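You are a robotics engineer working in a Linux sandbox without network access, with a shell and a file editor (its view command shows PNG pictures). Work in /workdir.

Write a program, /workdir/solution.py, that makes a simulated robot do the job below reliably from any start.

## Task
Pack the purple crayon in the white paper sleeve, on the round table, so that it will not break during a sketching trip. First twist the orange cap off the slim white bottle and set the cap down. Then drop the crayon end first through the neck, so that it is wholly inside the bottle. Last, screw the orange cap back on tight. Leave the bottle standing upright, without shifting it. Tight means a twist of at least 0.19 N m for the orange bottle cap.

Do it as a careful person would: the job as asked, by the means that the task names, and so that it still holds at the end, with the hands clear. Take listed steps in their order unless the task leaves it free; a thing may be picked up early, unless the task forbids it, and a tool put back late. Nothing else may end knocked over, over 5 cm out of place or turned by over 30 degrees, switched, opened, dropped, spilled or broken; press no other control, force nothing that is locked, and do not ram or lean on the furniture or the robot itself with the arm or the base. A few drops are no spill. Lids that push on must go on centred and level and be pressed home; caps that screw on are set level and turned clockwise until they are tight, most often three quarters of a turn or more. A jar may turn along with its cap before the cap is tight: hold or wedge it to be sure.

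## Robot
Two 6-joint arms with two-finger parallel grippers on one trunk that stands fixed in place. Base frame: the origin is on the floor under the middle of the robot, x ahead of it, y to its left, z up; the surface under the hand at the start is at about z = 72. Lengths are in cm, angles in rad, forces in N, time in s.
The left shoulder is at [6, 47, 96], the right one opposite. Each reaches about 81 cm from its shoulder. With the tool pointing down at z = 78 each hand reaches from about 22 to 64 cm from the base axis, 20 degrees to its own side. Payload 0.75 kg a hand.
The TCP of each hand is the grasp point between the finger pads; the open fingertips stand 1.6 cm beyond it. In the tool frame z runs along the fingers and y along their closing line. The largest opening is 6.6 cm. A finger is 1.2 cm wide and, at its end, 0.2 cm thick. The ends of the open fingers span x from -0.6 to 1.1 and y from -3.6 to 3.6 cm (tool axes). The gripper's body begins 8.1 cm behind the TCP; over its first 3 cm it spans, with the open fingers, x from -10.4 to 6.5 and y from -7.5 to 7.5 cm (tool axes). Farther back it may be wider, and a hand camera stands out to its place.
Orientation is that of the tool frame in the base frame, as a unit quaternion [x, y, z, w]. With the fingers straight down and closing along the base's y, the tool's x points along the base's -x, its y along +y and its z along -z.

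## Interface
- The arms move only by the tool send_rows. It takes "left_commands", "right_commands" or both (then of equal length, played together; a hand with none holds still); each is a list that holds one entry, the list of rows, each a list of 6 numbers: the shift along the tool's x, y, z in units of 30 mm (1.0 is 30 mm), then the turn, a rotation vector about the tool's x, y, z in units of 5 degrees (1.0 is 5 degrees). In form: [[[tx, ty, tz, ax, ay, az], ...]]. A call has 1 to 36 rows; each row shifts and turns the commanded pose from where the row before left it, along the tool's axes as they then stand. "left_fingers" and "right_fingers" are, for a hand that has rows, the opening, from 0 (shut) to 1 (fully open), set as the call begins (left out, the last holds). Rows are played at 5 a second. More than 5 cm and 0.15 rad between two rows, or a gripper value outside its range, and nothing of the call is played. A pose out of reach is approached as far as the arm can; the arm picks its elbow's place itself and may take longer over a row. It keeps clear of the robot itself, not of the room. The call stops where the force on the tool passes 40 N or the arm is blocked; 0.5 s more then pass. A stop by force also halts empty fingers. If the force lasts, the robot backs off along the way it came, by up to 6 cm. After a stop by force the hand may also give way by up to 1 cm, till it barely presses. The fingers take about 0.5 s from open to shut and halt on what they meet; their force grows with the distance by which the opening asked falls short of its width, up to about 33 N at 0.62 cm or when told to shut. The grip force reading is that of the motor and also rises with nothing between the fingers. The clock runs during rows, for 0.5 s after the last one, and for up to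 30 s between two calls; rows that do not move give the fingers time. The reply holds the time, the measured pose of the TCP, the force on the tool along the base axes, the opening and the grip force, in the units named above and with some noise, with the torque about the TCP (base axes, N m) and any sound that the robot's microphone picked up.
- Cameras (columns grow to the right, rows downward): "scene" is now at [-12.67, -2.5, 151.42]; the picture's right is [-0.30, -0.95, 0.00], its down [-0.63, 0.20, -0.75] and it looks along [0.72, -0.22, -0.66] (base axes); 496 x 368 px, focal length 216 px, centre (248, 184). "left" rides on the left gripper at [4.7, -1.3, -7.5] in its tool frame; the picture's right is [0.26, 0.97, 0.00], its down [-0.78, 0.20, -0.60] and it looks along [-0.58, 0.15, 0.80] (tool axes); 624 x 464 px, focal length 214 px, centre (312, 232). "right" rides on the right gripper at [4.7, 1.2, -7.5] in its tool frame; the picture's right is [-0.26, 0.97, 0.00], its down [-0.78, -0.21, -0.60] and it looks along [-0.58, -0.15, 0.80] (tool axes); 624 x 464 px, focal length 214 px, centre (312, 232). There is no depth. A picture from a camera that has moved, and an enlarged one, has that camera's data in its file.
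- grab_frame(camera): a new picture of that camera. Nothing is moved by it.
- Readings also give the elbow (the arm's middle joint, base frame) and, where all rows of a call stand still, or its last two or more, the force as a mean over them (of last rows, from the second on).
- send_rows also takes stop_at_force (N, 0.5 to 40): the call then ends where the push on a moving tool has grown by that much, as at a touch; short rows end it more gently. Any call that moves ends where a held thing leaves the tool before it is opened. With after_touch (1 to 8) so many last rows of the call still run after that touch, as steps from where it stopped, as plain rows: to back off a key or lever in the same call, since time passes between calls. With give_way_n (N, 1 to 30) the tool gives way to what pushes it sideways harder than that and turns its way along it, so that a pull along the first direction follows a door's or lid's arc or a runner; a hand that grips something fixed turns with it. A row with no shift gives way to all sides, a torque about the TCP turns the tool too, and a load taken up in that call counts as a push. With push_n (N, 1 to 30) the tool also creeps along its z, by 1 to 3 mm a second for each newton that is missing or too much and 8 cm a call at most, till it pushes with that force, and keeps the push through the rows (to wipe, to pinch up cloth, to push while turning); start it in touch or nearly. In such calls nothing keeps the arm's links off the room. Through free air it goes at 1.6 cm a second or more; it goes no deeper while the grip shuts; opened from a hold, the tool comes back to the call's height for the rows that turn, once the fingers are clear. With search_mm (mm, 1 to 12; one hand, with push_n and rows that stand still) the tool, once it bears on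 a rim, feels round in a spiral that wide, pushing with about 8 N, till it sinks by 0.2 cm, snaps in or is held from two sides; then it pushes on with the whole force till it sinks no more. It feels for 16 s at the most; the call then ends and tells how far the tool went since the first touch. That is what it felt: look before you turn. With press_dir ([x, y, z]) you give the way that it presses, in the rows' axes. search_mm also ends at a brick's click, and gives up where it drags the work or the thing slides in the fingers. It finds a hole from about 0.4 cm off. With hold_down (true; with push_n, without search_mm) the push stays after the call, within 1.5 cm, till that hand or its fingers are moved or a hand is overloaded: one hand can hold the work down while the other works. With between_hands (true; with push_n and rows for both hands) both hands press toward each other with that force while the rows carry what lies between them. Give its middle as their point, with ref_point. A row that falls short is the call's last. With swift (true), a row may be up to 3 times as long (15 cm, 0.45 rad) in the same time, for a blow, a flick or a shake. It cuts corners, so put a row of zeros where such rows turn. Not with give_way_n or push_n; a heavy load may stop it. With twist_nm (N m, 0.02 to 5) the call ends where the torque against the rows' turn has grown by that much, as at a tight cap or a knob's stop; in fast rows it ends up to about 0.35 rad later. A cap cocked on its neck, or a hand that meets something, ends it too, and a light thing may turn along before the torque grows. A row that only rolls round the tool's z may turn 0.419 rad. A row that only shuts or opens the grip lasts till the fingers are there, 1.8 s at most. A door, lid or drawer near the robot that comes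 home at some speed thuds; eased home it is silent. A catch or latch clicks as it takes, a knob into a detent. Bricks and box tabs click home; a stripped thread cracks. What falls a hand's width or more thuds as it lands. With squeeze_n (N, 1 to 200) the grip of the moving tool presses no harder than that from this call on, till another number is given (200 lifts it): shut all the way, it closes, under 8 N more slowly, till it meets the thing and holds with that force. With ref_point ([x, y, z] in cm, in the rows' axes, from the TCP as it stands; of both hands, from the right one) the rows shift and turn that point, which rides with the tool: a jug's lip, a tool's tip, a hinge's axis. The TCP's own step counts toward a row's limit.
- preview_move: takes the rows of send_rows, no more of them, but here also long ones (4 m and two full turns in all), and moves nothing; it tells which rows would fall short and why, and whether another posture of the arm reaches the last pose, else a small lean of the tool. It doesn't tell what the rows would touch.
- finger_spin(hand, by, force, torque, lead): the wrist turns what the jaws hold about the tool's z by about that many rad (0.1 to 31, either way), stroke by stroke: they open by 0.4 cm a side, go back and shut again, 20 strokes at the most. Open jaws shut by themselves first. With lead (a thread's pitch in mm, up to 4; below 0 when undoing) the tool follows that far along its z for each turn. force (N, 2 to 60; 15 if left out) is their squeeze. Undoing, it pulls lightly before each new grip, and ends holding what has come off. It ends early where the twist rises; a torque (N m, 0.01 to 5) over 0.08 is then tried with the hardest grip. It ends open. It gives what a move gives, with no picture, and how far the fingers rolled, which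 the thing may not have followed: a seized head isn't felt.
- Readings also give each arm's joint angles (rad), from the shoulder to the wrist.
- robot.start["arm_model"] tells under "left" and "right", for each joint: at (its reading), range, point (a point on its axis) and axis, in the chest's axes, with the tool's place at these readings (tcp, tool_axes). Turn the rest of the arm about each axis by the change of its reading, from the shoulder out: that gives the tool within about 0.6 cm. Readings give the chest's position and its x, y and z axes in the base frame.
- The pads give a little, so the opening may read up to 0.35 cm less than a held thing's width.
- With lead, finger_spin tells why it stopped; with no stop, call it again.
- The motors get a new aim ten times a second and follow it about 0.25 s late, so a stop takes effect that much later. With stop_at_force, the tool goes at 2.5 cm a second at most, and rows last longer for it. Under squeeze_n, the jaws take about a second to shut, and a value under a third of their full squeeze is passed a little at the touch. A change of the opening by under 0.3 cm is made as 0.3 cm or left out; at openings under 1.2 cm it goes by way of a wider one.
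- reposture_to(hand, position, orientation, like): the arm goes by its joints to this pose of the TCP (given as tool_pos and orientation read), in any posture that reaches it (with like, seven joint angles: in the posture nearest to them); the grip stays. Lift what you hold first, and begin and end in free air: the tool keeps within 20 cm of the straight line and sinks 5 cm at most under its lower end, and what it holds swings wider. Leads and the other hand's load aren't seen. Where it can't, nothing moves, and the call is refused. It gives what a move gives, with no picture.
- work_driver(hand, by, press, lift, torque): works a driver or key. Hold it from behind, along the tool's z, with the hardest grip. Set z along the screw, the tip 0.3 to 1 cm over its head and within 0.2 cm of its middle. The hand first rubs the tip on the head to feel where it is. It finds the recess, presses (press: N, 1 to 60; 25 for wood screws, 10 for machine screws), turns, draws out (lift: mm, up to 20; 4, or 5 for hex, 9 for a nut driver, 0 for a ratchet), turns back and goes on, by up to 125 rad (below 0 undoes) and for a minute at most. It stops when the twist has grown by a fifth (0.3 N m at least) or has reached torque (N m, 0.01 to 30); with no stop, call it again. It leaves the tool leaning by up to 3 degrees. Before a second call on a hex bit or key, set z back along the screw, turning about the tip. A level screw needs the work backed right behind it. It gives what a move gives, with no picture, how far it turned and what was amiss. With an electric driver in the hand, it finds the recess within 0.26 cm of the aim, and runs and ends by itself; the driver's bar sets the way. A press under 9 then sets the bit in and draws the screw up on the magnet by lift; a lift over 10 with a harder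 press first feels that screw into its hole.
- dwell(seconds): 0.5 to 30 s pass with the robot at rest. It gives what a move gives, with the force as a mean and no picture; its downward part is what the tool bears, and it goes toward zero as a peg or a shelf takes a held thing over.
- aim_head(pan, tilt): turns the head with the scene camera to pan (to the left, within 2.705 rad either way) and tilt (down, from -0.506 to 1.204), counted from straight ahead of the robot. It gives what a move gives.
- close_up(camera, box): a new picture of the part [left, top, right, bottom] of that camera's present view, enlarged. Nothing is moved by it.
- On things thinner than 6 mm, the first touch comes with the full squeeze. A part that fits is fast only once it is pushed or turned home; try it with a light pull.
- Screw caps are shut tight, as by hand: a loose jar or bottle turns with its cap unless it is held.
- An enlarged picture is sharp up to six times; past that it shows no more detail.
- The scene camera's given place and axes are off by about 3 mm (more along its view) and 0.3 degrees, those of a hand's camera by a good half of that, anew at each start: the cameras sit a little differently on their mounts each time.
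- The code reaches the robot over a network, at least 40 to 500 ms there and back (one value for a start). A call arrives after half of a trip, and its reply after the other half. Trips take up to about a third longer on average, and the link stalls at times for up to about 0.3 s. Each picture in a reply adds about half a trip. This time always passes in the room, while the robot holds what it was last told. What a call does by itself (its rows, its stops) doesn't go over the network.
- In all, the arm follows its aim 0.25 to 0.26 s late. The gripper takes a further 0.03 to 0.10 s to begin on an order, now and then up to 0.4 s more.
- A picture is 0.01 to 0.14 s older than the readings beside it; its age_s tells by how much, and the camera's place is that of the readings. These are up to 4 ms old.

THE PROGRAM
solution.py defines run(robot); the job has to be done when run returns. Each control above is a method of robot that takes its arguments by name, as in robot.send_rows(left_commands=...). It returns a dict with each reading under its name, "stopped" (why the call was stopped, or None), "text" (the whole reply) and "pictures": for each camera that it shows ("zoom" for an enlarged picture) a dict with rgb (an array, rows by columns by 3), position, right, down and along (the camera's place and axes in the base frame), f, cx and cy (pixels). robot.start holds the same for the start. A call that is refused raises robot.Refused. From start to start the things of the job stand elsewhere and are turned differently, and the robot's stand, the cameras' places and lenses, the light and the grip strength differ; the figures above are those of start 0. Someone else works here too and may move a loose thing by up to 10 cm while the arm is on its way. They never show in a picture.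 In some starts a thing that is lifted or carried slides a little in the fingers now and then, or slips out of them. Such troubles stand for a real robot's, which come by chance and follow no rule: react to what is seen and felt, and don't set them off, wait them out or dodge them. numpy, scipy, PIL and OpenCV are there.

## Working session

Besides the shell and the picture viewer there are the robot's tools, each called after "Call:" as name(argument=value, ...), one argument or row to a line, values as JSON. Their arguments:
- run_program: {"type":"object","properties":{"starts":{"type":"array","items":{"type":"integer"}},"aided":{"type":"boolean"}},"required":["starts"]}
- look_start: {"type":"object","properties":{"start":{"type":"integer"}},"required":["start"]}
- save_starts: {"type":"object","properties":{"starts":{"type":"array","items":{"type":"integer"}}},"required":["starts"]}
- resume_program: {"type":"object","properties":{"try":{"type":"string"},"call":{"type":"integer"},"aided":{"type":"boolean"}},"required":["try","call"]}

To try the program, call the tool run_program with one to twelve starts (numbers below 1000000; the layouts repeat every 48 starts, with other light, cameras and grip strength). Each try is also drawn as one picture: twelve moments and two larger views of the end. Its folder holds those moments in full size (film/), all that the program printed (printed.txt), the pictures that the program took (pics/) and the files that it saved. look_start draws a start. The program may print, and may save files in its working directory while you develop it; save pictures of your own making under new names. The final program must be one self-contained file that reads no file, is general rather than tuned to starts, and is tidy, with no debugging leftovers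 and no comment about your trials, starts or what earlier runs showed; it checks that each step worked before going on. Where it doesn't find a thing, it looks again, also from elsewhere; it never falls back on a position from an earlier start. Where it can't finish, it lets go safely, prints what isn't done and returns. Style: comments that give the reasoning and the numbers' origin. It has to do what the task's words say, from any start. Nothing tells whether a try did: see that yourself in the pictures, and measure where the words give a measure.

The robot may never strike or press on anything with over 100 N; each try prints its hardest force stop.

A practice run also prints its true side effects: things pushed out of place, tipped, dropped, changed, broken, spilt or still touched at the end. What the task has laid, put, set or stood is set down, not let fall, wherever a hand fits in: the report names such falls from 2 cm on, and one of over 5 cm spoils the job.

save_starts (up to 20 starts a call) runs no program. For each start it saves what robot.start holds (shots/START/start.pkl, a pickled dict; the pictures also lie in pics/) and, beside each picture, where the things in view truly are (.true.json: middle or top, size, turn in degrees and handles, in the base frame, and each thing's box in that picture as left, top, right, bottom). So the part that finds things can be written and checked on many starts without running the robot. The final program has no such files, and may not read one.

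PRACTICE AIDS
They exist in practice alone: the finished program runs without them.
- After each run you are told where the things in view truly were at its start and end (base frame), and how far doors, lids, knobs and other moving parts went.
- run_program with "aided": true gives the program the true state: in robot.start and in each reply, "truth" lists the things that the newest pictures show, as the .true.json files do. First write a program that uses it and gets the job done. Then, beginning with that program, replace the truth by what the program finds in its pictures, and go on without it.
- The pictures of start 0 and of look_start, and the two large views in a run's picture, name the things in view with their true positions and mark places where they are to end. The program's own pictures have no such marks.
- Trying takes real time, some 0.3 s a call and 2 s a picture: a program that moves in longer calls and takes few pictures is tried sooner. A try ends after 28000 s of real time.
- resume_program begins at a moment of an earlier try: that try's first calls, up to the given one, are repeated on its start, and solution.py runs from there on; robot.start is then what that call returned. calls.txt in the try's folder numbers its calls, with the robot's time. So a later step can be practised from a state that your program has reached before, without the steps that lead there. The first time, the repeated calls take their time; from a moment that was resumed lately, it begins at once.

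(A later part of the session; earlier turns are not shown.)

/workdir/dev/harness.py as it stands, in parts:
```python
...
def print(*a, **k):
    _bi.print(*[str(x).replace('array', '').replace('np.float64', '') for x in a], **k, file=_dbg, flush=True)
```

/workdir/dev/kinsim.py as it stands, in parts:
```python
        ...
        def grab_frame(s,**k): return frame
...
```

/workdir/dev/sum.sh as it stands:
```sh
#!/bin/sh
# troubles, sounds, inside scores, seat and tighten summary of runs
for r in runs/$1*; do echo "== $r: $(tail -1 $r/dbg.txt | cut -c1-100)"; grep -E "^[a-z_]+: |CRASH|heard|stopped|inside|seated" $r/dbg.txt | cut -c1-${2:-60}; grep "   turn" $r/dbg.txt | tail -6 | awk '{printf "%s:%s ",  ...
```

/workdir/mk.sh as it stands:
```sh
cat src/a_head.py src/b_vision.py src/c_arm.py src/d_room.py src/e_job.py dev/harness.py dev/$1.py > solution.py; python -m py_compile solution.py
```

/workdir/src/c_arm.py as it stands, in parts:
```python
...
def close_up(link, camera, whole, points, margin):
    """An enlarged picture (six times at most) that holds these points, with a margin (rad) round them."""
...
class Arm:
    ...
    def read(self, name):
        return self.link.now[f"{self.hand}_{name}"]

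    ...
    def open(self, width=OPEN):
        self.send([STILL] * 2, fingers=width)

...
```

Call:
run_program(
  starts=[236,239,209,214,219,224,229,243,250,257],
  aided=false,
)

```text
start 236: the program ran to its end; ended at 364 s after 221 calls; force stops 0; side effects: none; picture: runs/085_start236/film.png
truly, at the start (base frame, cm): empty varnish bottle middle [29.8, -16.5, 79.5], turned -123.0 degrees; crayon middle [54.1, -0.1, 72.4], turned 140.0 degrees; orange bottle cap middle [29.8, -16.5, 86.6], turned -123.0 degrees; narrow white paintbrush middle [62.2, 11.1, 79.2], turned -157.0 degrees; black round paintbrush middle [67.0, 8.5, 84.4], turned -153.0 degrees; white bottle cap middle [30.0, -40.0, 73.1], turned -135.0 degrees
truly, at the end (base frame, cm): empty varnish bottle middle [30.0, -16.6, 79.5], turned -144.0 degrees; crayon middle [29.9, -16.8, 77.0], turned -87.0 degrees; orange bottle cap middle [30.0, -16.6, 86.6], turned -40.0 degrees; white bottle cap middle [30.0, -40.0, 73.1], turned -135.0 degrees; water tub middle [39.7, -59.0, 78.2], turned -153.0 degrees; paint tube middle [54.6, -48.5, 72.7], turned 130.0 degrees
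truly, parts that move: charcoal box tray slides from 0 (shut) to 82 (open) mm: 0 at the start, 0 to 0 on the way, 0 at the end
Done.

start 239: the program ran to its end; ended at 391 s after 284 calls; force stops 0; side effects: round brush black was pushed out of place; picture: runs/085_start239/film.png
truly, at the start (base frame, cm): empty varnish bottle middle [35.3, -22.6, 79.5], turned 114.0 degrees; crayon middle [50.3, 12.0, 72.4], turned -126.0 degrees; orange bottle cap middle [35.3, -22.6, 86.6], turned 114.0 degrees; white bottle cap middle [30.0, -40.0, 73.1], turned -135.0 degrees; narrow white paintbrush middle [62.2, 11.1, 79.2], turned -157.0 degrees; black round paintbrush middle [67.0, 8.5, 84.4], turned -153.0 degrees; capped round paintbrush middle [68.4, 10.0, 85.7], turned -147.0 degrees; wide white paintbrush middle [65.2, 11.2, 79.3], turned -138.0 degrees; wide orange flat paintbrush middle [65.4, 18.1, 83.9], turned -107.0 degrees; fine round paintbrush middle [67.3, 9.6, 83.2], turned -130.0 degrees
truly, at the end (base frame, cm): empty varnish bottle middle [35.4, -22.5, 79.5], turned 118.0 degrees; crayon middle [34.7, -22.7, 77.0], turned -99.0 degrees; orange bottle cap middle [35.4, -22.5, 86.6], turned -141.0 degrees; white bottle cap middle [30.0, -40.0, 73.1], turned -135.0 degrees; water tub middle [39.7, -59.0, 78.2], turned -153.0 degrees; paint tube middle [54.6, -48.5, 72.7], turned 130.0 degrees
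truly, parts that move: charcoal box tray slides from 0 (shut) to 82 (open) mm: 0 at the start, 0 to 0 on the way, 0 at the end
pack: the crayon is not where it was
pack: the left arm was stopped: stopped in row 6 (left hand): the held thing left the tool; the commanded pose is now the measured one
Done.

start 209: the program ran to its end; ended at 267 s after 192 calls; force stops 0; side effects: none; picture: runs/085_start209/film.png
truly, at the start (base frame, cm): empty varnish bottle middle [44.5, -10.5, 79.5], turned -29.0 degrees; crayon middle [32.9, -6.2, 72.4], turned -58.0 degrees; orange bottle cap middle [44.5, -10.5, 86.6], turned -29.0 degrees; narrow white paintbrush middle [58.6, 7.6, 79.2], turned -157.0 degrees; black round paintbrush middle [63.5, 4.9, 84.4], turned -153.0 degrees; wide orange flat paintbrush middle [61.9, 14.6, 83.9], turned -107.0 degrees; capped round paintbrush middle [64.9, 6.4, 85.7], turned -147.0 degrees; wide white paintbrush middle [61.6, 7.6, 79.3], turned -138.0 degrees; fine round paintbrush middle [63.8, 6.0, 83.2], turned -130.0 degrees; dark flat paintbrush middle [63.4, 13.2, 83.5], turned -115.0 degrees; brown round paintbrush middle [64.2, 6.4, 82.8], turned -130.0 degrees; small dark flat paintbrush middle [62.9, 12.4, 81.7], turned -114.0 degrees; medium flat paintbrush middle [63.7, 11.4, 82.1], turned -99.0 degrees; orange round paintbrush middle [65.0, 8.5, 84.0], turned -142.0 degrees; red brush pot middle [59.7, 9.0, 77.0], turned -135.0 degrees
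truly, at the end (base frame, cm): empty varnish bottle middle [44.5, -10.7, 79.5], turned -39.0 degrees; crayon middle [44.8, -10.9, 77.0], turned 122.0 degrees; white bottle cap middle [26.4, -43.6, 73.1], turned -135.0 degrees; water tub middle [36.2, -62.5, 78.2], turned -153.0 degrees; orange bottle cap middle [44.5, -10.7, 86.6], turned 90.0 degrees; paint tube middle [51.1, -52.1, 72.7], turned 130.0 degrees
Done.

start 214: the program ran to its end; ended at 394 s after 240 calls; force stops 0; side effects: none; picture: runs/085_start214/film.png
truly, at the start (base frame, cm): empty varnish bottle middle [33.7, -10.5, 79.5], turned -160.0 degrees; crayon middle [43.7, -0.8, 72.4], turned 30.0 degrees; orange bottle cap middle [33.7, -10.5, 86.6], turned -160.0 degrees; white bottle cap middle [30.0, -40.0, 73.1], turned -135.0 degrees; narrow white paintbrush middle [62.2, 11.1, 79.2], turned -157.0 degrees; black round paintbrush middle [67.0, 8.5, 84.4], turned -153.0 degrees
truly, at the end (base frame, cm): empty varnish bottle middle [34.0, -10.4, 79.5], turned -159.0 degrees; crayon middle [34.2, -10.5, 77.0], turned 117.0 degrees; white bottle cap middle [30.0, -40.0, 73.1], turned -135.0 degrees; orange bottle cap middle [34.0, -10.4, 86.6], turned -62.0 degrees; water tub middle [39.7, -59.0, 78.2], turned -153.0 degrees; paint tube middle [54.6, -48.5, 72.7], turned 130.0 degrees
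truly, parts that move: charcoal box tray slides from 0 (shut) to 82 (open) mm: 0 at the start, 0 to 0 on the way, 0 at the end
Done.

start 219: the program ran to its end; ended at 426 s after 262 calls; force stops 0; side effects: none; picture: runs/085_start219/film.png
truly, at the start (base frame, cm): empty varnish bottle middle [49.4, -19.2, 79.5], turned -1.0 degrees; crayon middle [52.5, 5.3, 72.4], turned -77.0 degrees; orange bottle cap middle [49.4, -19.2, 86.6], turned -1.0 degrees; water tub middle [39.7, -59.0, 78.2], turned -153.0 degrees; white bottle cap middle [30.0, -40.0, 73.1], turned -135.0 degrees; paint tube middle [54.6, -48.5, 72.7], turned 130.0 degrees; tube cap middle [58.2, -45.5, 73.1], turned 130.0 degrees; paint tube middle [56.2, -50.3, 72.7], turned 130.0 degrees; tube cap middle [59.8, -47.3, 73.1], turned 130.0 degrees; paint tube middle [57.8, -52.0, 72.7], turned 130.0 degrees; tube cap middle [61.4, -49.0, 73.1], turned 130.0 degrees; paint tube middle [59.1, -54.0, 72.7], turned 130.0 degrees; tube cap middle [62.7, -51.0, 73.1], turned 130.0 degrees; narrow white paintbrush middle [62.2, 11.1, 79.2], turned -157.0 degrees; paint tube middle [65.2, -38.9, 72.7], turned 131.0 degrees; paint tube middle [60.9, -55.6, 72.7], turned 130.0 degrees
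truly, at the end (base frame, cm): empty varnish bottle middle [49.4, -19.1, 79.5], turned 0.0 degrees; crayon middle [49.4, -18.9, 77.0], turned -38.0 degrees; white bottle cap middle [30.0, -40.0, 73.1], turned -135.0 degrees; orange bottle cap middle [49.4, -19.1, 86.6], turned 97.0 degrees; water tub middle [39.7, -59.0, 78.2], turned -153.0 degrees
truly, parts that move: charcoal box tray slides from 0 (shut) to 82 (open) mm: 0 at the start, 0 to 0 on the way, 0 at the end
uncap: the right arm was stopped: stopped in row 6 (right hand): the held thing left the tool; the commanded pose is now the measured one
Done.

start 224: the program ran to its end; ended at 407 s after 248 calls; force stops 0; side effects: none; picture: runs/085_start224/film.png
truly, at the start (base frame, cm): empty varnish bottle middle [44.1, -3.5, 79.5], turned 144.0 degrees; crayon middle [37.6, -6.8, 72.4], turned -48.0 degrees; orange bottle cap middle [44.1, -3.5, 86.6], turned 144.0 degrees; white bottle cap middle [30.0, -40.0, 73.1], turned -135.0 degrees; narrow white paintbrush middle [62.2, 11.1, 79.2], turned -157.0 degrees; black round paintbrush middle [67.0, 8.5, 84.4], turned -153.0 degrees; wide orange flat paintbrush middle [65.4, 18.1, 83.9], turned -107.0 degrees; capped round paintbrush middle [68.4, 10.0, 85.7], turned -147.0 degrees; wide white paintbrush middle [65.2, 11.2, 79.3], turned -138.0 degrees
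truly, at the end (base frame, cm): empty varnish bottle middle [44.4, -3.4, 79.5], turned 141.0 degrees; crayon middle [44.3, -3.3, 76.9], turned 140.0 degrees; white bottle cap middle [30.0, -40.0, 73.1], turned -135.0 degrees; water tub middle [39.7, -59.0, 78.2], turned -153.0 degrees; orange bottle cap middle [44.4, -3.4, 86.6], turned -121.0 degrees; paint tube middle [54.6, -48.5, 72.7], turned 130.0 degrees
pack: the crayon is not where it was
Done.

start 229: the program ran to its end; ended at 315 s after 191 calls; force stops 0; side effects: none; picture: runs/085_start229/film.png
truly, at the start (base frame, cm): empty varnish bottle middle [31.1, -20.8, 79.5], turned -96.0 degrees; crayon middle [36.1, 11.0, 72.4], turned 46.0 degrees; orange bottle cap middle [31.1, -20.8, 86.6], turned -96.0 degrees; white bottle cap middle [26.4, -43.6, 73.1], turned -135.0 degrees
truly, at the end (base frame, cm): empty varnish bottle middle [31.2, -20.9, 79.5], turned -96.0 degrees; crayon middle [31.2, -20.8, 77.0], turned -96.0 degrees; orange bottle cap middle [31.2, -20.9, 86.6], turned 18.0 degrees; white bottle cap middle [26.4, -43.6, 73.1], turned -135.0 degrees; water tub middle [36.2, -62.5, 78.2], turned -153.0 degrees; paint tube middle [51.1, -52.1, 72.7], turned 130.0 degrees
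truly, parts that move: charcoal box tray slides from 0 (shut) to 82 (open) mm: 0 at the start, 0 to 0 on the way, 0 at the end
Done.

start 243: the program ran to its end; ended at 339 s after 233 calls; force stops 0; side effects: none; picture: runs/085_start243/film.png
truly, at the start (base frame, cm): empty varnish bottle middle [58.6, -25.4, 79.5], turned -101.0 degrees; crayon middle [49.1, 6.8, 72.4], turned -151.0 degrees; orange bottle cap middle [58.6, -25.4, 86.6], turned -101.0 degrees; white bottle cap middle [33.5, -43.6, 73.1], turned -135.0 degrees; water tub middle [43.3, -62.5, 78.2], turned -153.0 degrees
truly, at the end (base frame, cm): empty varnish bottle middle [58.8, -25.3, 79.5], turned -107.0 degrees; crayon middle [58.9, -25.2, 77.0], turned -136.0 degrees; white bottle cap middle [33.5, -43.6, 73.1], turned -135.0 degrees; water tub middle [43.3, -62.5, 78.2], turned -153.0 degrees; orange bottle cap middle [58.8, -25.3, 86.6], turned -1.0 degrees
truly, parts that move: charcoal box tray slides from 0 (shut) to 82 (open) mm: 0 at the start, 0 to 0 on the way, 0 at the end
Done.

start 250: the program ran to its end; ended at 335 s after 214 calls; force stops 0; side effects: none; picture: runs/085_start250/film.png
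truly, at the start (base frame, cm): empty varnish bottle middle [36.7, -15.6, 79.5], turned 69.0 degrees; crayon middle [49.6, 2.8, 72.4], turned -30.0 degrees; orange bottle cap middle [36.7, -15.6, 86.6], turned 69.0 degrees; white bottle cap middle [30.0, -47.1, 73.1], turned -135.0 degrees; narrow white paintbrush middle [62.2, 4.0, 79.2], turned -157.0 degrees; paint tube middle [54.6, -55.6, 72.7], turned 130.0 degrees; wide orange flat paintbrush middle [65.4, 11.1, 83.9], turned -107.0 degrees; black round paintbrush middle [67.0, 1.4, 84.4], turned -153.0 degrees; water tub middle [39.7, -66.0, 78.2], turned -153.0 degrees; capped round paintbrush middle [68.4, 2.9, 85.7], turned -147.0 degrees; wide white paintbrush middle [65.2, 4.1, 79.3], turned -138.0 degrees; paint tube middle [65.2, -46.0, 72.7], turned 131.0 degrees; fine round paintbrush middle [67.3, 2.5, 83.2], turned -130.0 degrees; dark flat paintbrush middle [66.9, 9.7, 83.5], turned -115.0 degrees; paint tube middle [56.2, -57.4, 72.7], turned 130.0 degrees; small dark flat paintbrush middle [66.5, 8.9, 81.7], turned -114.0 degrees
truly, at the end (base frame, cm): empty varnish bottle middle [36.5, -15.8, 79.5], turned 62.0 degrees; crayon middle [36.4, -15.5, 77.0], turned -67.0 degrees; orange bottle cap middle [36.5, -15.8, 86.6], turned 161.0 degrees; white bottle cap middle [30.0, -47.1, 73.1], turned -135.0 degrees; water tub middle [39.7, -66.0, 78.2], turned -153.0 degrees
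truly, parts that move: charcoal box tray slides from 0 (shut) to 82 (open) mm: 0 at the start, 0 to 0 on the way, 0 at the end
pack: the crayon is not where it was
Done.

start 257: the program ran to its end; ended at 252 s after 188 calls; force stops 0; side effects: none; picture: runs/085_start257/film.png
truly, at the start (base frame, cm): empty varnish bottle middle [44.5, -10.5, 79.5], turned -29.0 degrees; crayon middle [32.9, -6.2, 72.4], turned -58.0 degrees; orange bottle cap middle [44.5, -10.5, 86.6], turned -29.0 degrees; narrow white paintbrush middle [58.6, 7.6, 79.2], turned -157.0 degrees; wide orange flat paintbrush middle [61.9, 14.6, 83.9], turned -107.0 degrees; black round paintbrush middle [63.5, 4.9, 84.4], turned -153.0 degrees; capped round paintbrush middle [64.9, 6.4, 85.7], turned -147.0 degrees; wide white paintbrush middle [61.6, 7.6, 79.3], turned -138.0 degrees; fine round paintbrush middle [63.8, 6.0, 83.2], turned -130.0 degrees; dark flat paintbrush middle [63.4, 13.2, 83.5], turned -115.0 degrees; brown round paintbrush middle [64.2, 6.4, 82.8], turned -130.0 degrees; small dark flat paintbrush middle [62.9, 12.4, 81.7], turned -114.0 degrees; medium flat paintbrush middle [63.7, 11.4, 82.1], turned -99.0 degrees; orange round paintbrush middle [65.0, 8.5, 84.0], turned -142.0 degrees; red brush pot middle [59.7, 9.0, 77.0], turned -135.0 degrees
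truly, at the end (base frame, cm): empty varnish bottle middle [44.6, -10.6, 79.5], turned -24.0 degrees; crayon middle [44.7, -10.6, 77.0], turned 129.0 degrees; white bottle cap middle [26.4, -43.6, 73.1], turned -135.0 degrees; water tub middle [36.2, -62.5, 78.2], turned -153.0 degrees; orange bottle cap middle [44.6, -10.6, 86.6], turned 91.0 degrees; paint tube middle [51.1, -52.1, 72.7], turned 130.0 degrees
Done.
```

View /workdir/runs/085_start239/film.png

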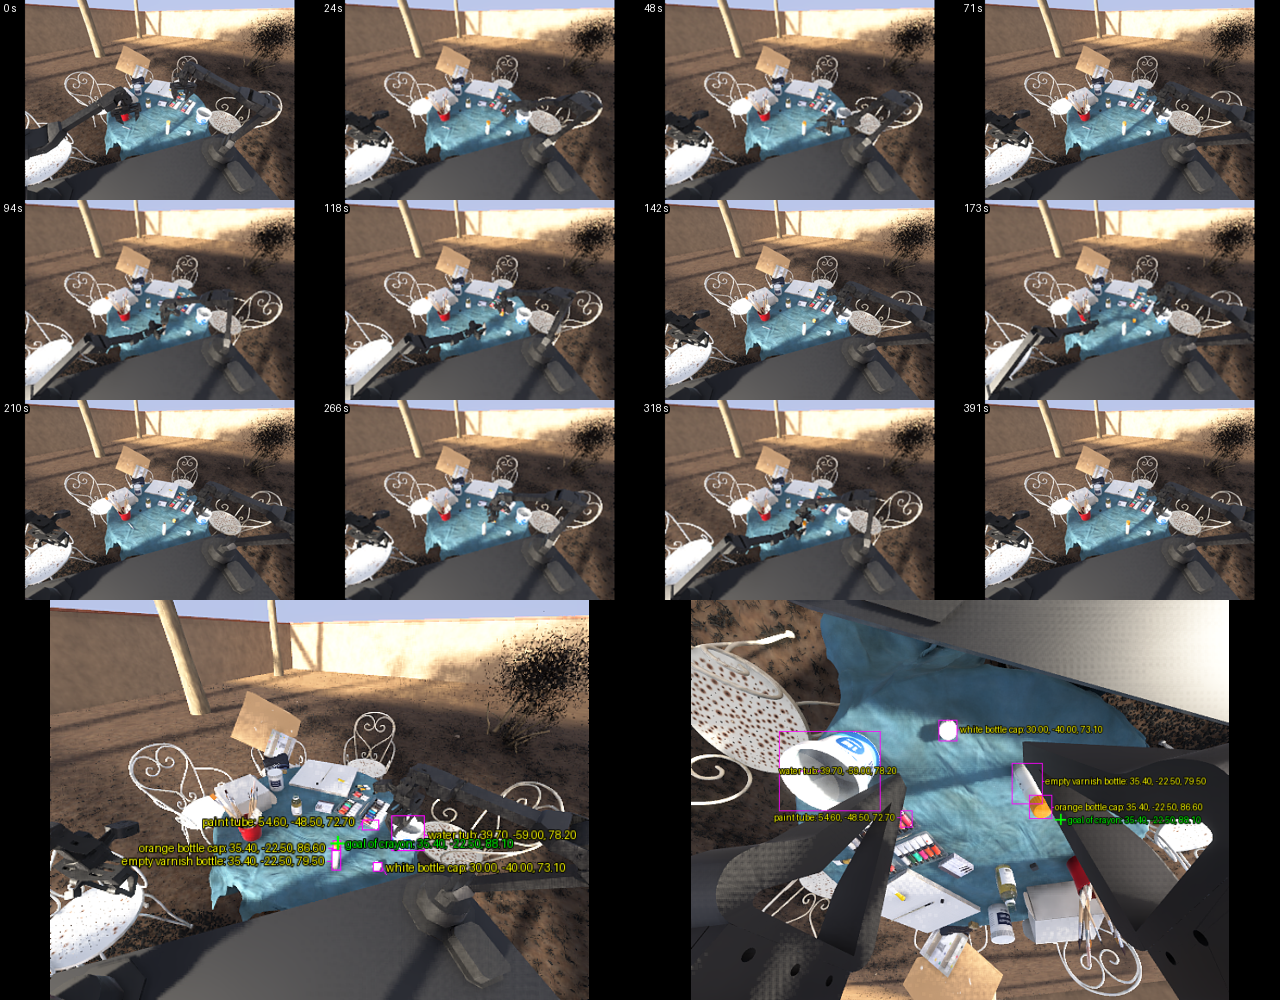

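```bash
cd /workdir && ls runs/085_start239 runs/085_start239/film; ls runs/085_start239/pics | grep png | tr '\n' ' '; sed -n 100,200p runs/085_start239/calls.txt | cut -c1-200
```

```text
runs/085_start239:
calls.txt
film
film.png
pics
printed.txt
solution.py

runs/085_start239/film:
00_0s.png
01_24s.png
02_48s.png
03_71s.png
04_94s.png
05_118s.png
06_142s.png
07_173s.png
08_210s.png
09_266s.png
10_318s.png
11_391s.png
000_left.png 000_right.png 000_scene.png 003_zoom.png 004_zoom.png 005_zoom.png 006_zoom.png 007_scene.png 009_zoom.png 011_zoom.png 014_zoom.png 016_zoom.png 018_zoom.png 021_zoom.png 024_zoom.png 028_zoom.png 041_zoom.png 049_zoom.png 052_zoom.png 054_zoom.png 056_zoom.png 059_zoom.png 061_zoom.png 063_zoom.png 067_zoom.png 068_zoom.png 069_scene.png 072_zoom.png 080_zoom.png 082_zoom.png 121_zoom.png 122_zoom.png 123_zoom.png 124_zoom.png 125_zoom.png 126_zoom.png 127_zoom.png 128_zoom.png 129_zoom.png 130_scene.png 132_zoom.png 134_zoom.png 138_zoom.png 139_zoom.png 140_zoom.png 141_zoom.png 142_zoom.png 143_zoom.png 144_zoom.png 145_scene.png 147_zoom.png 149_zoom.png 162_zoom.png 163_zoom.png 164_zoom.png 165_zoom.png 166_zoom.png 167_zoom.png 168_zoom.png 169_scene.png 171_zoom.png 173_zoom.png 186_zoom.png 187_zoom.png 188_scene.png 190_zoom.png 192_zoom.png 207_zoom.png 209_zoom.png 211_zoom.png 213_zoom.png 216_zoom.png 224_zoom.png 225_zoom.png 229_zoom.png 231_zoom.png 232_zoom.png 233_zoom.png 234_scene.png 237_zoom.png 238_zoom.png 245_zoom.png 247_zoom.png 253_zoom.png 256_zoom.png 295_zoom.png 296_zoom.png 299_zoom.png 307_zoom.png 313_zoom.png 320_zoom.png 100 139.8 s close_up
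101 140.0 s close_up
102 140.2 s close_up
103 140.5 s close_up
104 140.7 s close_up
105 140.9 s close_up
106 141.1 s close_up
107 141.3 s close_up
108 141.5 s close_up
109 141.8 s grab_frame
110 144.3 s reposture_to
111 144.5 s close_up
112 146.7 s send_rows
113 146.8 s close_up
114 149.2 s send_rows
115 151.6 s reposture_to
116 151.7 s close_up
117 151.9 s close_up
118 152.1 s close_up
119 152.4 s close_up
120 152.6 s close_up
121 152.8 s close_up
122 153.0 s close_up
123 153.3 s grab_frame
124 155.7 s reposture_to
125 155.8 s close_up
126 158.0 s send_rows
127 158.1 s close_up
128 159.6 s send_rows
129 161.2 s send_rows
130 163.4 s send_rows
131 165.0 s send_rows
132 166.6 s send_rows
133 171.0 s send_rows
134 173.2 s send_rows
135 174.7 s send_rows
136 176.9 s send_rows
137 179.2 s reposture_to
138 179.3 s close_up
139 179.5 s close_up
140 179.7 s close_up
141 180.0 s close_up
142 180.2 s close_up
143 180.4 s close_up
144 180.6 s close_up
145 180.9 s grab_frame
146 183.4 s reposture_to
147 183.6 s close_up
148 185.6 s send_rows
149 185.7 s close_up
150 188.8 s send_rows
151 190.3 s send_rows
152 192.8 s send_rows
153 194.5 s send_rows
154 196.1 s send_rows
155 200.5 s send_rows
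156 203.5 s send_rows
157 204.9 s send_rows
158 207.1 s send_rows
159 209.6 s reposture_to
160 209.7 s close_up
161 209.9 s close_up
162 210.1 s grab_frame
163 212.7 s reposture_to
164 212.8 s close_up
165 214.8 s send_rows
166 214.9 s close_up
167 219.0 s send_rows
168 220.4 s send_rows
169 222.6 s send_rows
170 224.0 s send_rows
171 225.6 s send_rows
172 227.4 s send_rows
173 230.6 s send_rows
174 233.7 s send_rows
175 235.7 s reposture_to
176 237.7 s reposture_to
177 239.4 s reposture_to
178 239.5 s close_up
179 242.2 s reposture_to
180 242.3 s close_up
181 244.2 s send_rows
182 244.3 s close_up
183 246.9 s reposture_to
184 247.1 s close_up
185 250.4 s send_rows
186 250.5 s close_up
187 252.6 s send_rows
188 254.2 s send_rows
189 255.9 s reposture_to
190 257.6 s send_rows
191 259.6 s send_rows
192 261.3 s reposture_to
193 263.0 s reposture_to
194 263.1 s close_up
195 263.3 s close_up
196 266.0 s reposture_to
197 267.4 s send_rows
198 267.5 s close_up
199 270.2 s reposture_to
200 270.4 s close_up
```

```bash
cd /workdir && cat > dev/pm.py <<'E'
import sys,cv2,numpy as np,glob
d=f'/workdir/runs/{sys.argv[2]}/pics/'; cols=int(sys.argv[1]); W=1500//cols; H=W*3//4
ims=[]
for n in sys.argv[3:]:
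    p=glob.glob(d+f'{int(n):03d}_*.png')[0]
    im=cv2.resize(cv2.imread(p),(W,H),interpolation=cv2.INTER_AREA); cv2.putText(im,n,(4,22),0,0.8,(0,0,255),2); ims.append(im)
while len(ims)%cols: ims.append(0*ims[0])
cv2.imwrite('/workdir/m.png',np.vstack([np.hstack(ims[i:i+cols]) for i in range(0,len(ims),cols)]))
E
python dev/pm.py 4 085_start239 129 132 134 144 147 149 165 168 171 173 187 190 192 207 209 211; cat runs/085_start239/pics/147_zoom.json
```

```text
{"position": [42.85, 8.12, 85.21], "right": [-0.4325, 0.8884, -0.1536], "down": [0.1341, 0.2319, 0.9634], "along": [0.8917, 0.3961, -0.2194], "f": 712.9, "cx": 231.9, "cy": 594.2, "age_s": 0.014}
```

View /workdir/m.png

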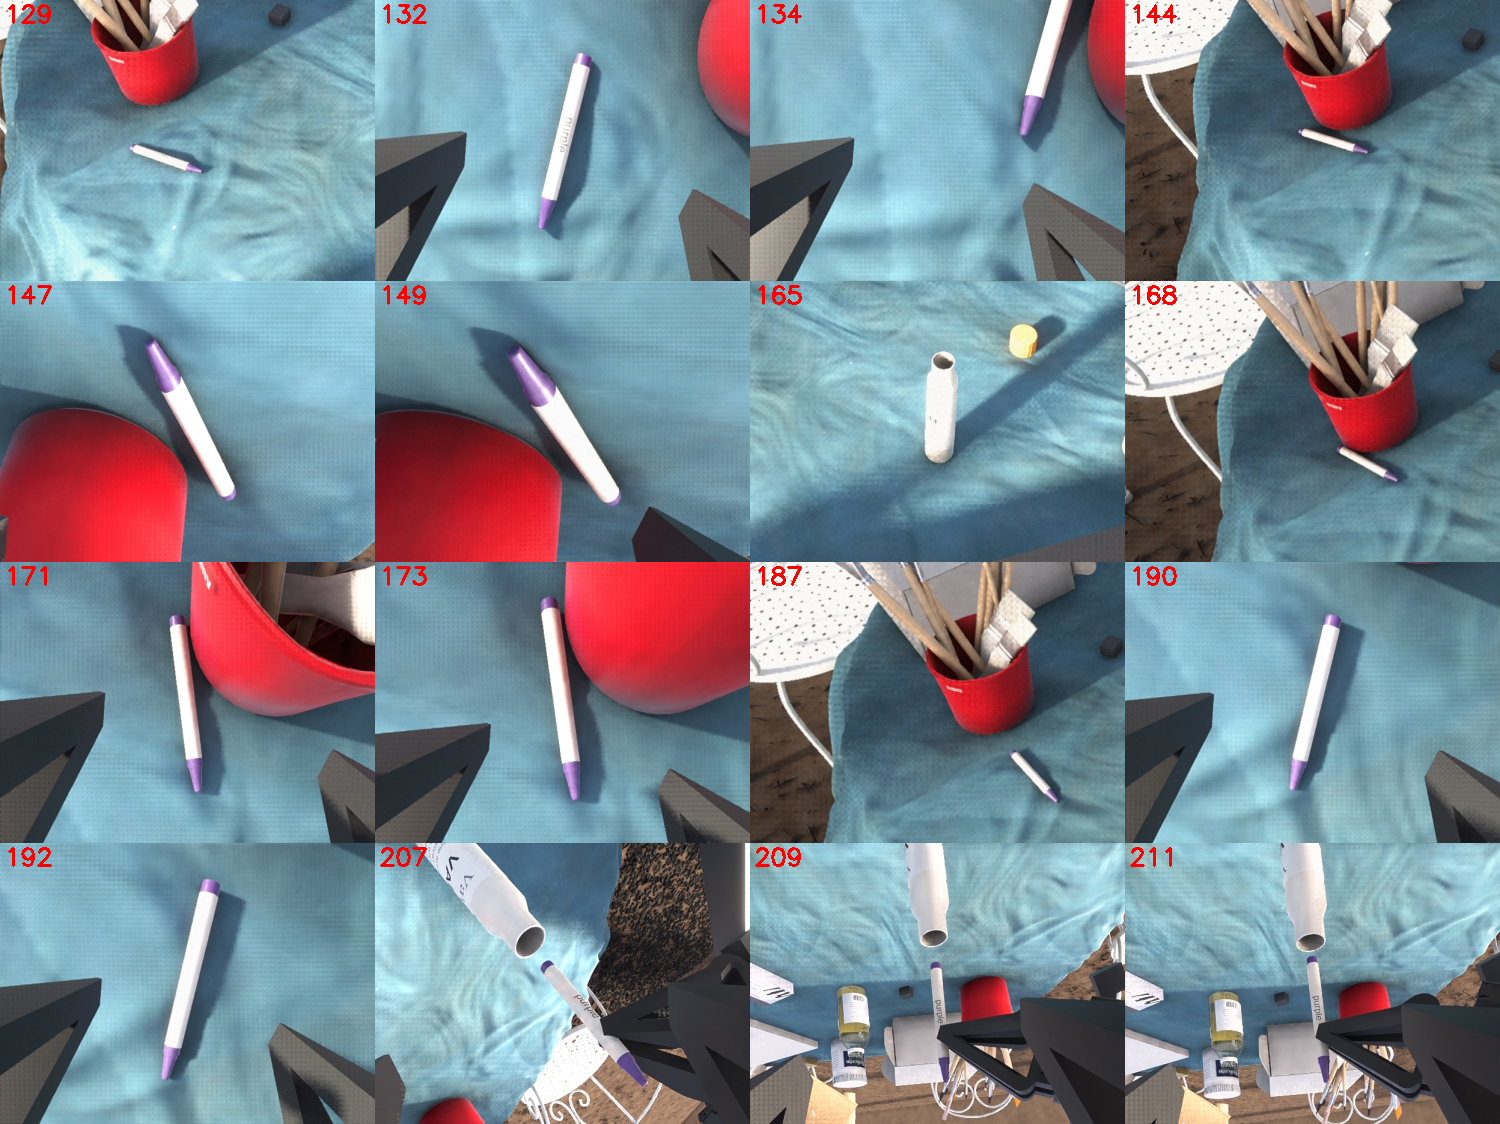

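```bash
cd /workdir && python - <<'E'
import cv2,numpy as np,json
d='runs/085_start239/'
ims=[]
for n in ('130','145','169','188','234'):
    im=cv2.imread(d+f'pics/{n}_scene.png')[140:250,140:250]
    ims.append(cv2.resize(im,(300,300),interpolation=cv2.INTER_CUBIC))
top=np.hstack(ims)
ims=[]
for n in ('144','168','187'):
    im=cv2.imread(d+f'pics/{n}_zoom.png'); print(im.shape)
    ims.append(cv2.resize(im,(500,371),interpolation=cv2.INTER_AREA))
f=cv2.imread(d+'film/07_173s.png'); print(f.shape)
cv2.imwrite('m.png',np.vstack([top,np.hstack(ims)]))
for n in (147,149,171,173): print(open(d+f'pics/{n}_zoom.json').read())
E
```

```text
(368, 496, 3)
(368, 496, 3)
(368, 496, 3)
(400, 640, 3)
{"position": [42.85, 8.12, 85.21], "right": [-0.4325, 0.8884, -0.1536], "down": [0.1341, 0.2319, 0.9634], "along": [0.8917, 0.3961, -0.2194], "f": 712.9, "cx": 231.9, "cy": 594.2, "age_s": 0.014}
{"position": [45.77, 8.64, 79.81], "right": [-0.4266, 0.8921, -0.1488], "down": [0.139, 0.2272, 0.9639], "along": [0.8936, 0.3906, -0.2209], "f": 708.8, "cx": 219.1, "cy": 462.7, "age_s": 0.025}
{"position": [52.69, 12.66, 91.16], "right": [0.5843, -0.8012, 0.1292], "down": [-0.8107, -0.5835, 0.0478], "along": [0.0372, -0.1326, -0.9905], "f": 584.5, "cx": 355.8, "cy": 383.9, "age_s": 0.018}
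{"position": [52.68, 12.3, 85.38], "right": [0.5754, -0.8095, 0.1169], "down": [-0.8173, -0.5743, 0.0457], "along": [0.0302, -0.1218, -0.9921], "f": 458.8, "cx": 334.6, "cy": 399.6, "age_s": 0.019}
```

View /workdir/m.png

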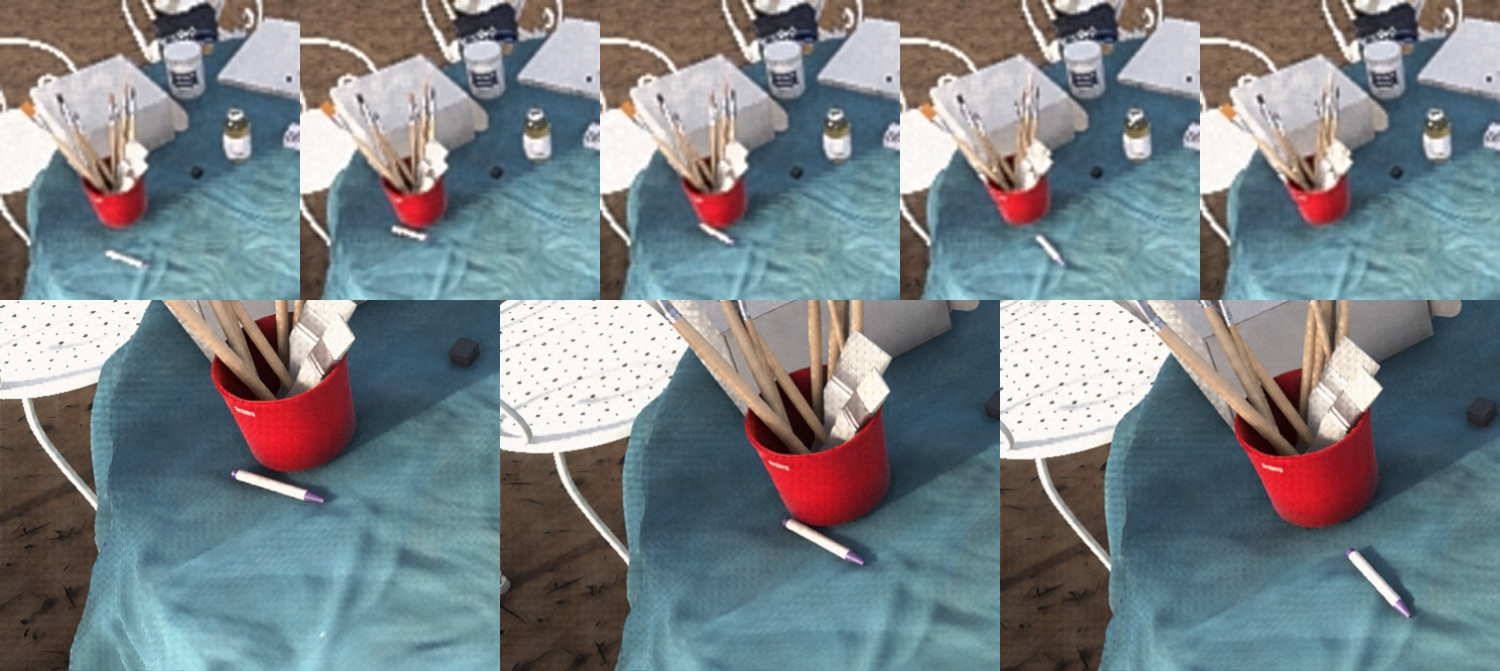

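```bash
cd /workdir && sh mk.sh full; sed -n 60,110p runs/085_start219/calls.txt | tr '\n' ';' | cut -c1-1500; ls runs/085_start219/pics | grep png | tr '\n' ' '
```

```text
60 97.0 s reposture_to;61 97.3 s close_up;62 100.1 s reposture_to;63 100.4 s close_up;64 102.7 s reposture_to;65 103.0 s close_up;66 104.8 s reposture_to;67 105.1 s close_up;68 107.7 s reposture_to;69 108.0 s close_up;70 108.4 s close_up;71 108.9 s grab_frame;72 111.5 s reposture_to;73 113.9 s reposture_to;74 114.2 s close_up;75 116.3 s send_rows;76 118.8 s send_rows;77 121.1 s send_rows;78 122.1 s send_rows;79 124.1 s send_rows;80 126.9 s send_rows;81 129.5 s send_rows;82 129.8 s close_up;83 131.6 s send_rows;84 132.9 s send_rows;85 135.3 s send_rows;86 137.7 s reposture_to;87 140.0 s reposture_to;88 140.3 s close_up;89 140.8 s close_up;90 141.3 s grab_frame;91 143.9 s reposture_to;92 146.2 s reposture_to;93 146.4 s close_up;94 148.6 s send_rows;95 150.9 s send_rows;96 153.4 s send_rows;97 154.4 s send_rows;98 157.4 s reposture_to;99 157.8 s close_up;100 160.0 s send_rows;101 160.2 s close_up;102 162.0 s send_rows;103 164.2 s send_rows;104 165.2 s send_rows;105 167.0 s send_rows;106 169.0 s send_rows;107 170.8 s send_rows;108 172.6 s send_rows;109 173.5 s send_rows;110 175.3 s send_rows;
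000_left.png 000_right.png 000_scene.png 003_zoom.png 004_zoom.png 006_zoom.png 007_zoom.png 008_scene.png 010_zoom.png 012_zoom.png 015_zoom.png 017_zoom.png 020_zoom.png 022_zoom.png 026_zoom.png 029_zoom.png 031_zoom.png 045_zoom.png 047_zoom.png 048_scene.png 051_zoom.png 054_zoom.png 071_zoom.png 074_zoom.png 076_zoom.png 079_zoom.png 081_zoom.png 083_zoom.png 086_zoom.png 087_zoom.png 088_scene.png 091_zoom.png 101_zoom.png 109_zoom.png 110_zoom.png 111_scene.png 114_zoom.png 121_zoom.png 124_zoom.png 160_zoom.png 161_zoom.png 162_zoom.png 163_zoom.png 164_zoom.png 165_zoom.png 166_zoom.png 168_zoom.png 169_zoom.png 170_scene.png 172_zoom.png 174_zoom.png 188_zoom.png 190_zoom.png 192_zoom.png 194_zoom.png 197_zoom.png 205_zoom.png 206_zoom.png 210_zoom.png 212_zoom.png 213_zoom.png 214_zoom.png 215_scene.png 218_zoom.png 219_zoom.png 226_zoom.png 228_zoom.png 234_zoom.png 236_zoom.png 275_zoom.png 276_zoom.png 279_zoom.png 290_zoom.png 295_zoom.png 302_zoom.png 
```

Call:
run_program(
  starts=[239,219],
  aided=true,
)

```text
start 239: the program ran to its end; ended at 321 s after 246 calls; force stops 0; side effects: none; picture: runs/086_start239/film.png
truly, at the start (base frame, cm): empty varnish bottle middle [35.3, -22.6, 79.5], turned 114.0 degrees; crayon middle [50.3, 12.0, 72.4], turned -126.0 degrees; orange bottle cap middle [35.3, -22.6, 86.6], turned 114.0 degrees; white bottle cap middle [30.0, -40.0, 73.1], turned -135.0 degrees; narrow white paintbrush middle [62.2, 11.1, 79.2], turned -157.0 degrees; black round paintbrush middle [67.0, 8.5, 84.4], turned -153.0 degrees; capped round paintbrush middle [68.4, 10.0, 85.7], turned -147.0 degrees; wide white paintbrush middle [65.2, 11.2, 79.3], turned -138.0 degrees; wide orange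 flat paintbrush middle [65.4, 18.1, 83.9], turned -107.0 degrees; fine round paintbrush middle [67.3, 9.6, 83.2], turned -130.0 degrees
truly, at the end (base frame, cm): empty varnish bottle middle [35.5, -22.5, 79.5], turned 122.0 degrees; crayon middle [35.2, -22.6, 77.0], turned -118.0 degrees; orange bottle cap middle [35.5, -22.5, 86.6], turned -145.0 degrees; white bottle cap middle [30.0, -40.0, 73.1], turned -135.0 degrees; water tub middle [39.7, -59.0, 78.2], turned -153.0 degrees; paint tube middle [54.6, -48.5, 72.7], turned 130.0 degrees
truly, parts that move: charcoal box tray slides from 0 (shut) to 82 (open) mm: 0 at the start, 0 to 0 on the way, 0 at the end

start 219: the program ran to its end; ended at 408 s after 267 calls; force stops 0; side effects: none; picture: runs/086_start219/film.png
truly, at the start (base frame, cm): empty varnish bottle middle [49.4, -19.2, 79.5], turned -1.0 degrees; crayon middle [52.5, 5.3, 72.4], turned -77.0 degrees; orange bottle cap middle [49.4, -19.2, 86.6], turned -1.0 degrees; water tub middle [39.7, -59.0, 78.2], turned -153.0 degrees; white bottle cap middle [30.0, -40.0, 73.1], turned -135.0 degrees; paint tube middle [54.6, -48.5, 72.7], turned 130.0 degrees; tube cap middle [58.2, -45.5, 73.1], turned 130.0 degrees; paint tube middle [56.2, -50.3, 72.7], turned 130.0 degrees; tube cap middle [59.8, -47.3, 73.1], turned 130.0 degrees; paint tube middle [57.8, -52.0, 72.7], turned 130.0 degrees; tube cap middle [61.4, -49.0, 73.1], turned 130.0 degrees; paint tube middle [59.1, -54.0, 72.7], turned 130.0 degrees; tube cap middle [62.7, -51.0, 73.1], turned 130.0 degrees; narrow white paintbrush middle [62.2, 11.1, 79.2], turned -157.0 degrees; paint tube middle [65.2, -38.9, 72.7], turned 131.0 degrees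; paint tube middle [60.9, -55.6, 72.7], turned 130.0 degrees
truly, at the end (base frame, cm): empty varnish bottle middle [49.6, -19.1, 79.5], turned -24.0 degrees; crayon middle [49.4, -19.4, 77.0], turned 42.0 degrees; white bottle cap middle [30.0, -40.0, 73.1], turned -135.0 degrees; orange bottle cap middle [49.6, -19.1, 86.6], turned 76.0 degrees; water tub middle [39.7, -59.0, 78.2], turned -153.0 degrees
truly, parts that move: charcoal box tray slides from 0 (shut) to 82 (open) mm: 0 at the start, 0 to 0 on the way, 0 at the end
```

```bash
cd /workdir && sh dev/sum.sh 086 120 | grep -vE "heard: thud|seated|inside" | cut -c1-200; python dev/pm.py 4 085_start219 4 45 47 54 86 87 91 101 109 110 114 121; sed -n 25,60p runs/085_start219/calls.txt | tr '\n' ';'
```

```text
== runs/086_start219: Done.
4.82:0.40 4.90:0.40 4.98:0.27 5.06:0.27 5.14:0.38 5.22:0.43 
== runs/086_start239: Done.
4.44:0.25 4.52:0.31 4.60:0.32 4.68:0.34 4.76:0.40 4.84:0.42 
25 32.6 s send_rows;26 32.9 s close_up;27 34.5 s send_rows;28 36.3 s send_rows;29 38.5 s send_rows;30 40.3 s send_rows;31 44.1 s send_rows;32 46.6 s send_rows;33 49.0 s send_rows;34 50.6 s send_rows;35 53.0 s send_rows;36 55.5 s reposture_to;37 55.8 s close_up;38 56.2 s close_up;39 56.7 s grab_frame;40 59.6 s reposture_to;41 60.9 s reposture_to;42 61.2 s close_up;43 63.6 s send_rows;44 63.9 s close_up;45 67.8 s send_rows;46 69.4 s send_rows;47 71.4 s send_rows;48 73.2 s send_rows;49 75.2 s send_rows;50 79.0 s send_rows;51 82.2 s send_rows;52 83.8 s send_rows;53 86.3 s send_rows;54 87.5 s reposture_to;55 90.0 s reposture_to;56 92.3 s reposture_to;57 92.6 s close_up;58 94.3 s reposture_to;59 94.6 s close_up;60 97.0 s reposture_to;
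```

View /workdir/m.png

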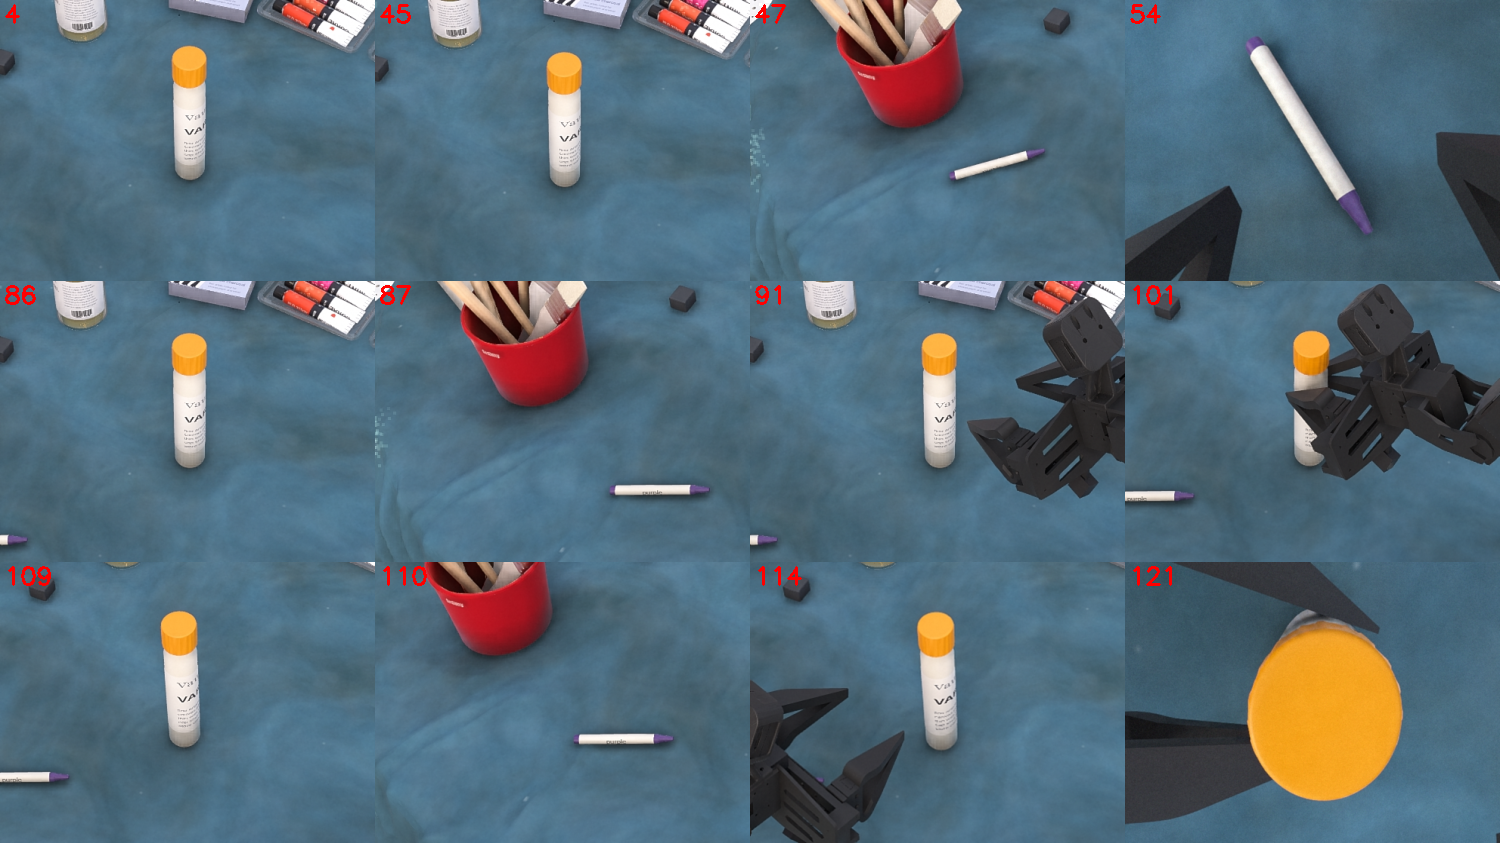

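```bash
cd /workdir && grep -A14 "draw in" runs/086_start219/dbg.txt | cut -c1-230; cat > solution.py <<'E'
import pickle
def run(robot):
    s=robot.start
    for k in ('time_s','left_tool_pos','left_orientation','left_joint angles','left_grip_width','left_contact_force','left_elbow'): print(k,s.get(k))
    r=robot.close_up(camera='scene',box=[130,150,290,270])
    r2=robot.grab_frame(camera='left'); r3=robot.grab_frame(camera='right')
    print([(t['name'][:14],t['centre'],t['yaw'],t.get('tilt')) for t in r['truth'] if 'brush' in t['name'] or 'crayon' in t['name']])
    pickle.dump((dict(s),r,r2,r3),open('state.pkl','wb'))
E
```

```text
draw in right 5.625 -42 -40 5.0 [-7.5  -2.77  0.  ]
  travel right [ 0.54  0.32  1.47  0.    1.24 -0.03] stops 2 1.6 [4. 4. 4. 4.]
  sight right (([-0.43,  1.12,  0.31]), ([ 1.8, -3.2]), ([1., 1.])) [ 0.8  0.   0.3 -3.6 -0.3 -1. ] [0.02 0.03 0.01]
  travel right [ 0.83  0.27  1.57 -0.33  1.24  0.67] stops 2 1.6 [4. 4. 4. 4.]
  sight right (([0.14, 0.22, 0.04]), ([0.2, 0.4]), ([1., 1.])) [ 0.9 -0.2  0.7 -3.5 -0.4  0.4] [ 0.02 -0.    0.02]
  travel right [0.35 0.3  1.64 0.46 1.06 1.08] stops 2 1.1 [4.  3.8 4.  4. ]
  sight right (([ 0.17, -0.05, -0.01]), ([-0.3, -0.1]), ([1., 1.])) [ 1.  -0.1  0.6 -3.5 -0.3  0.9] [ 0.03 -0.05  0.01]
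  travel right [ 0.73  0.36  1.51 -0.32  1.1  -1.14] stops 2 1.0 [4. 4. 4. 4.]
  sight right (([ 0.09, -0.14,  0.03]), ([0.2, 0. ]), ([1., 1.])) [ 1.1 -0.2  0.8 -3.5 -0.4  0.9] [-0.03 -0.05  0.01]
  travel right [ 0.22  0.33  1.51  0.45  1.26 -0.71] stops 2 1.2 [4. 4. 4. 4.]
  sight right (([-0.05, -0.08, -0.02]), ([-0.1, -0.2]), ([1., 1.])) [ 1.1 -0.2  0.8 -3.5 -0.4  0.9] [-0.06 -0.04  0.01]
  travel right [ 0.5  -0.06  2.29  0.16  0.29 -0.14] stops 2 1.6 [4. 4. 4. 4.]
  sight right (([-0.5 , -0.21,  0.09]), ([-0.8, -0.4]), ([0.77, 1.  ])) [ 1.  -0.2  0.5 -3.5 -0.2  0.9] [-0.08 -0.04  0.07]
  travel right [ 0.45 -0.52  2.12  0.06  1.54 -0.02] stops 2 1.6 [4. 4. 4. 4.]
    locate 2 (([ 49.06, -19.7 ,  72.  ]), ([1., 1.]))
```

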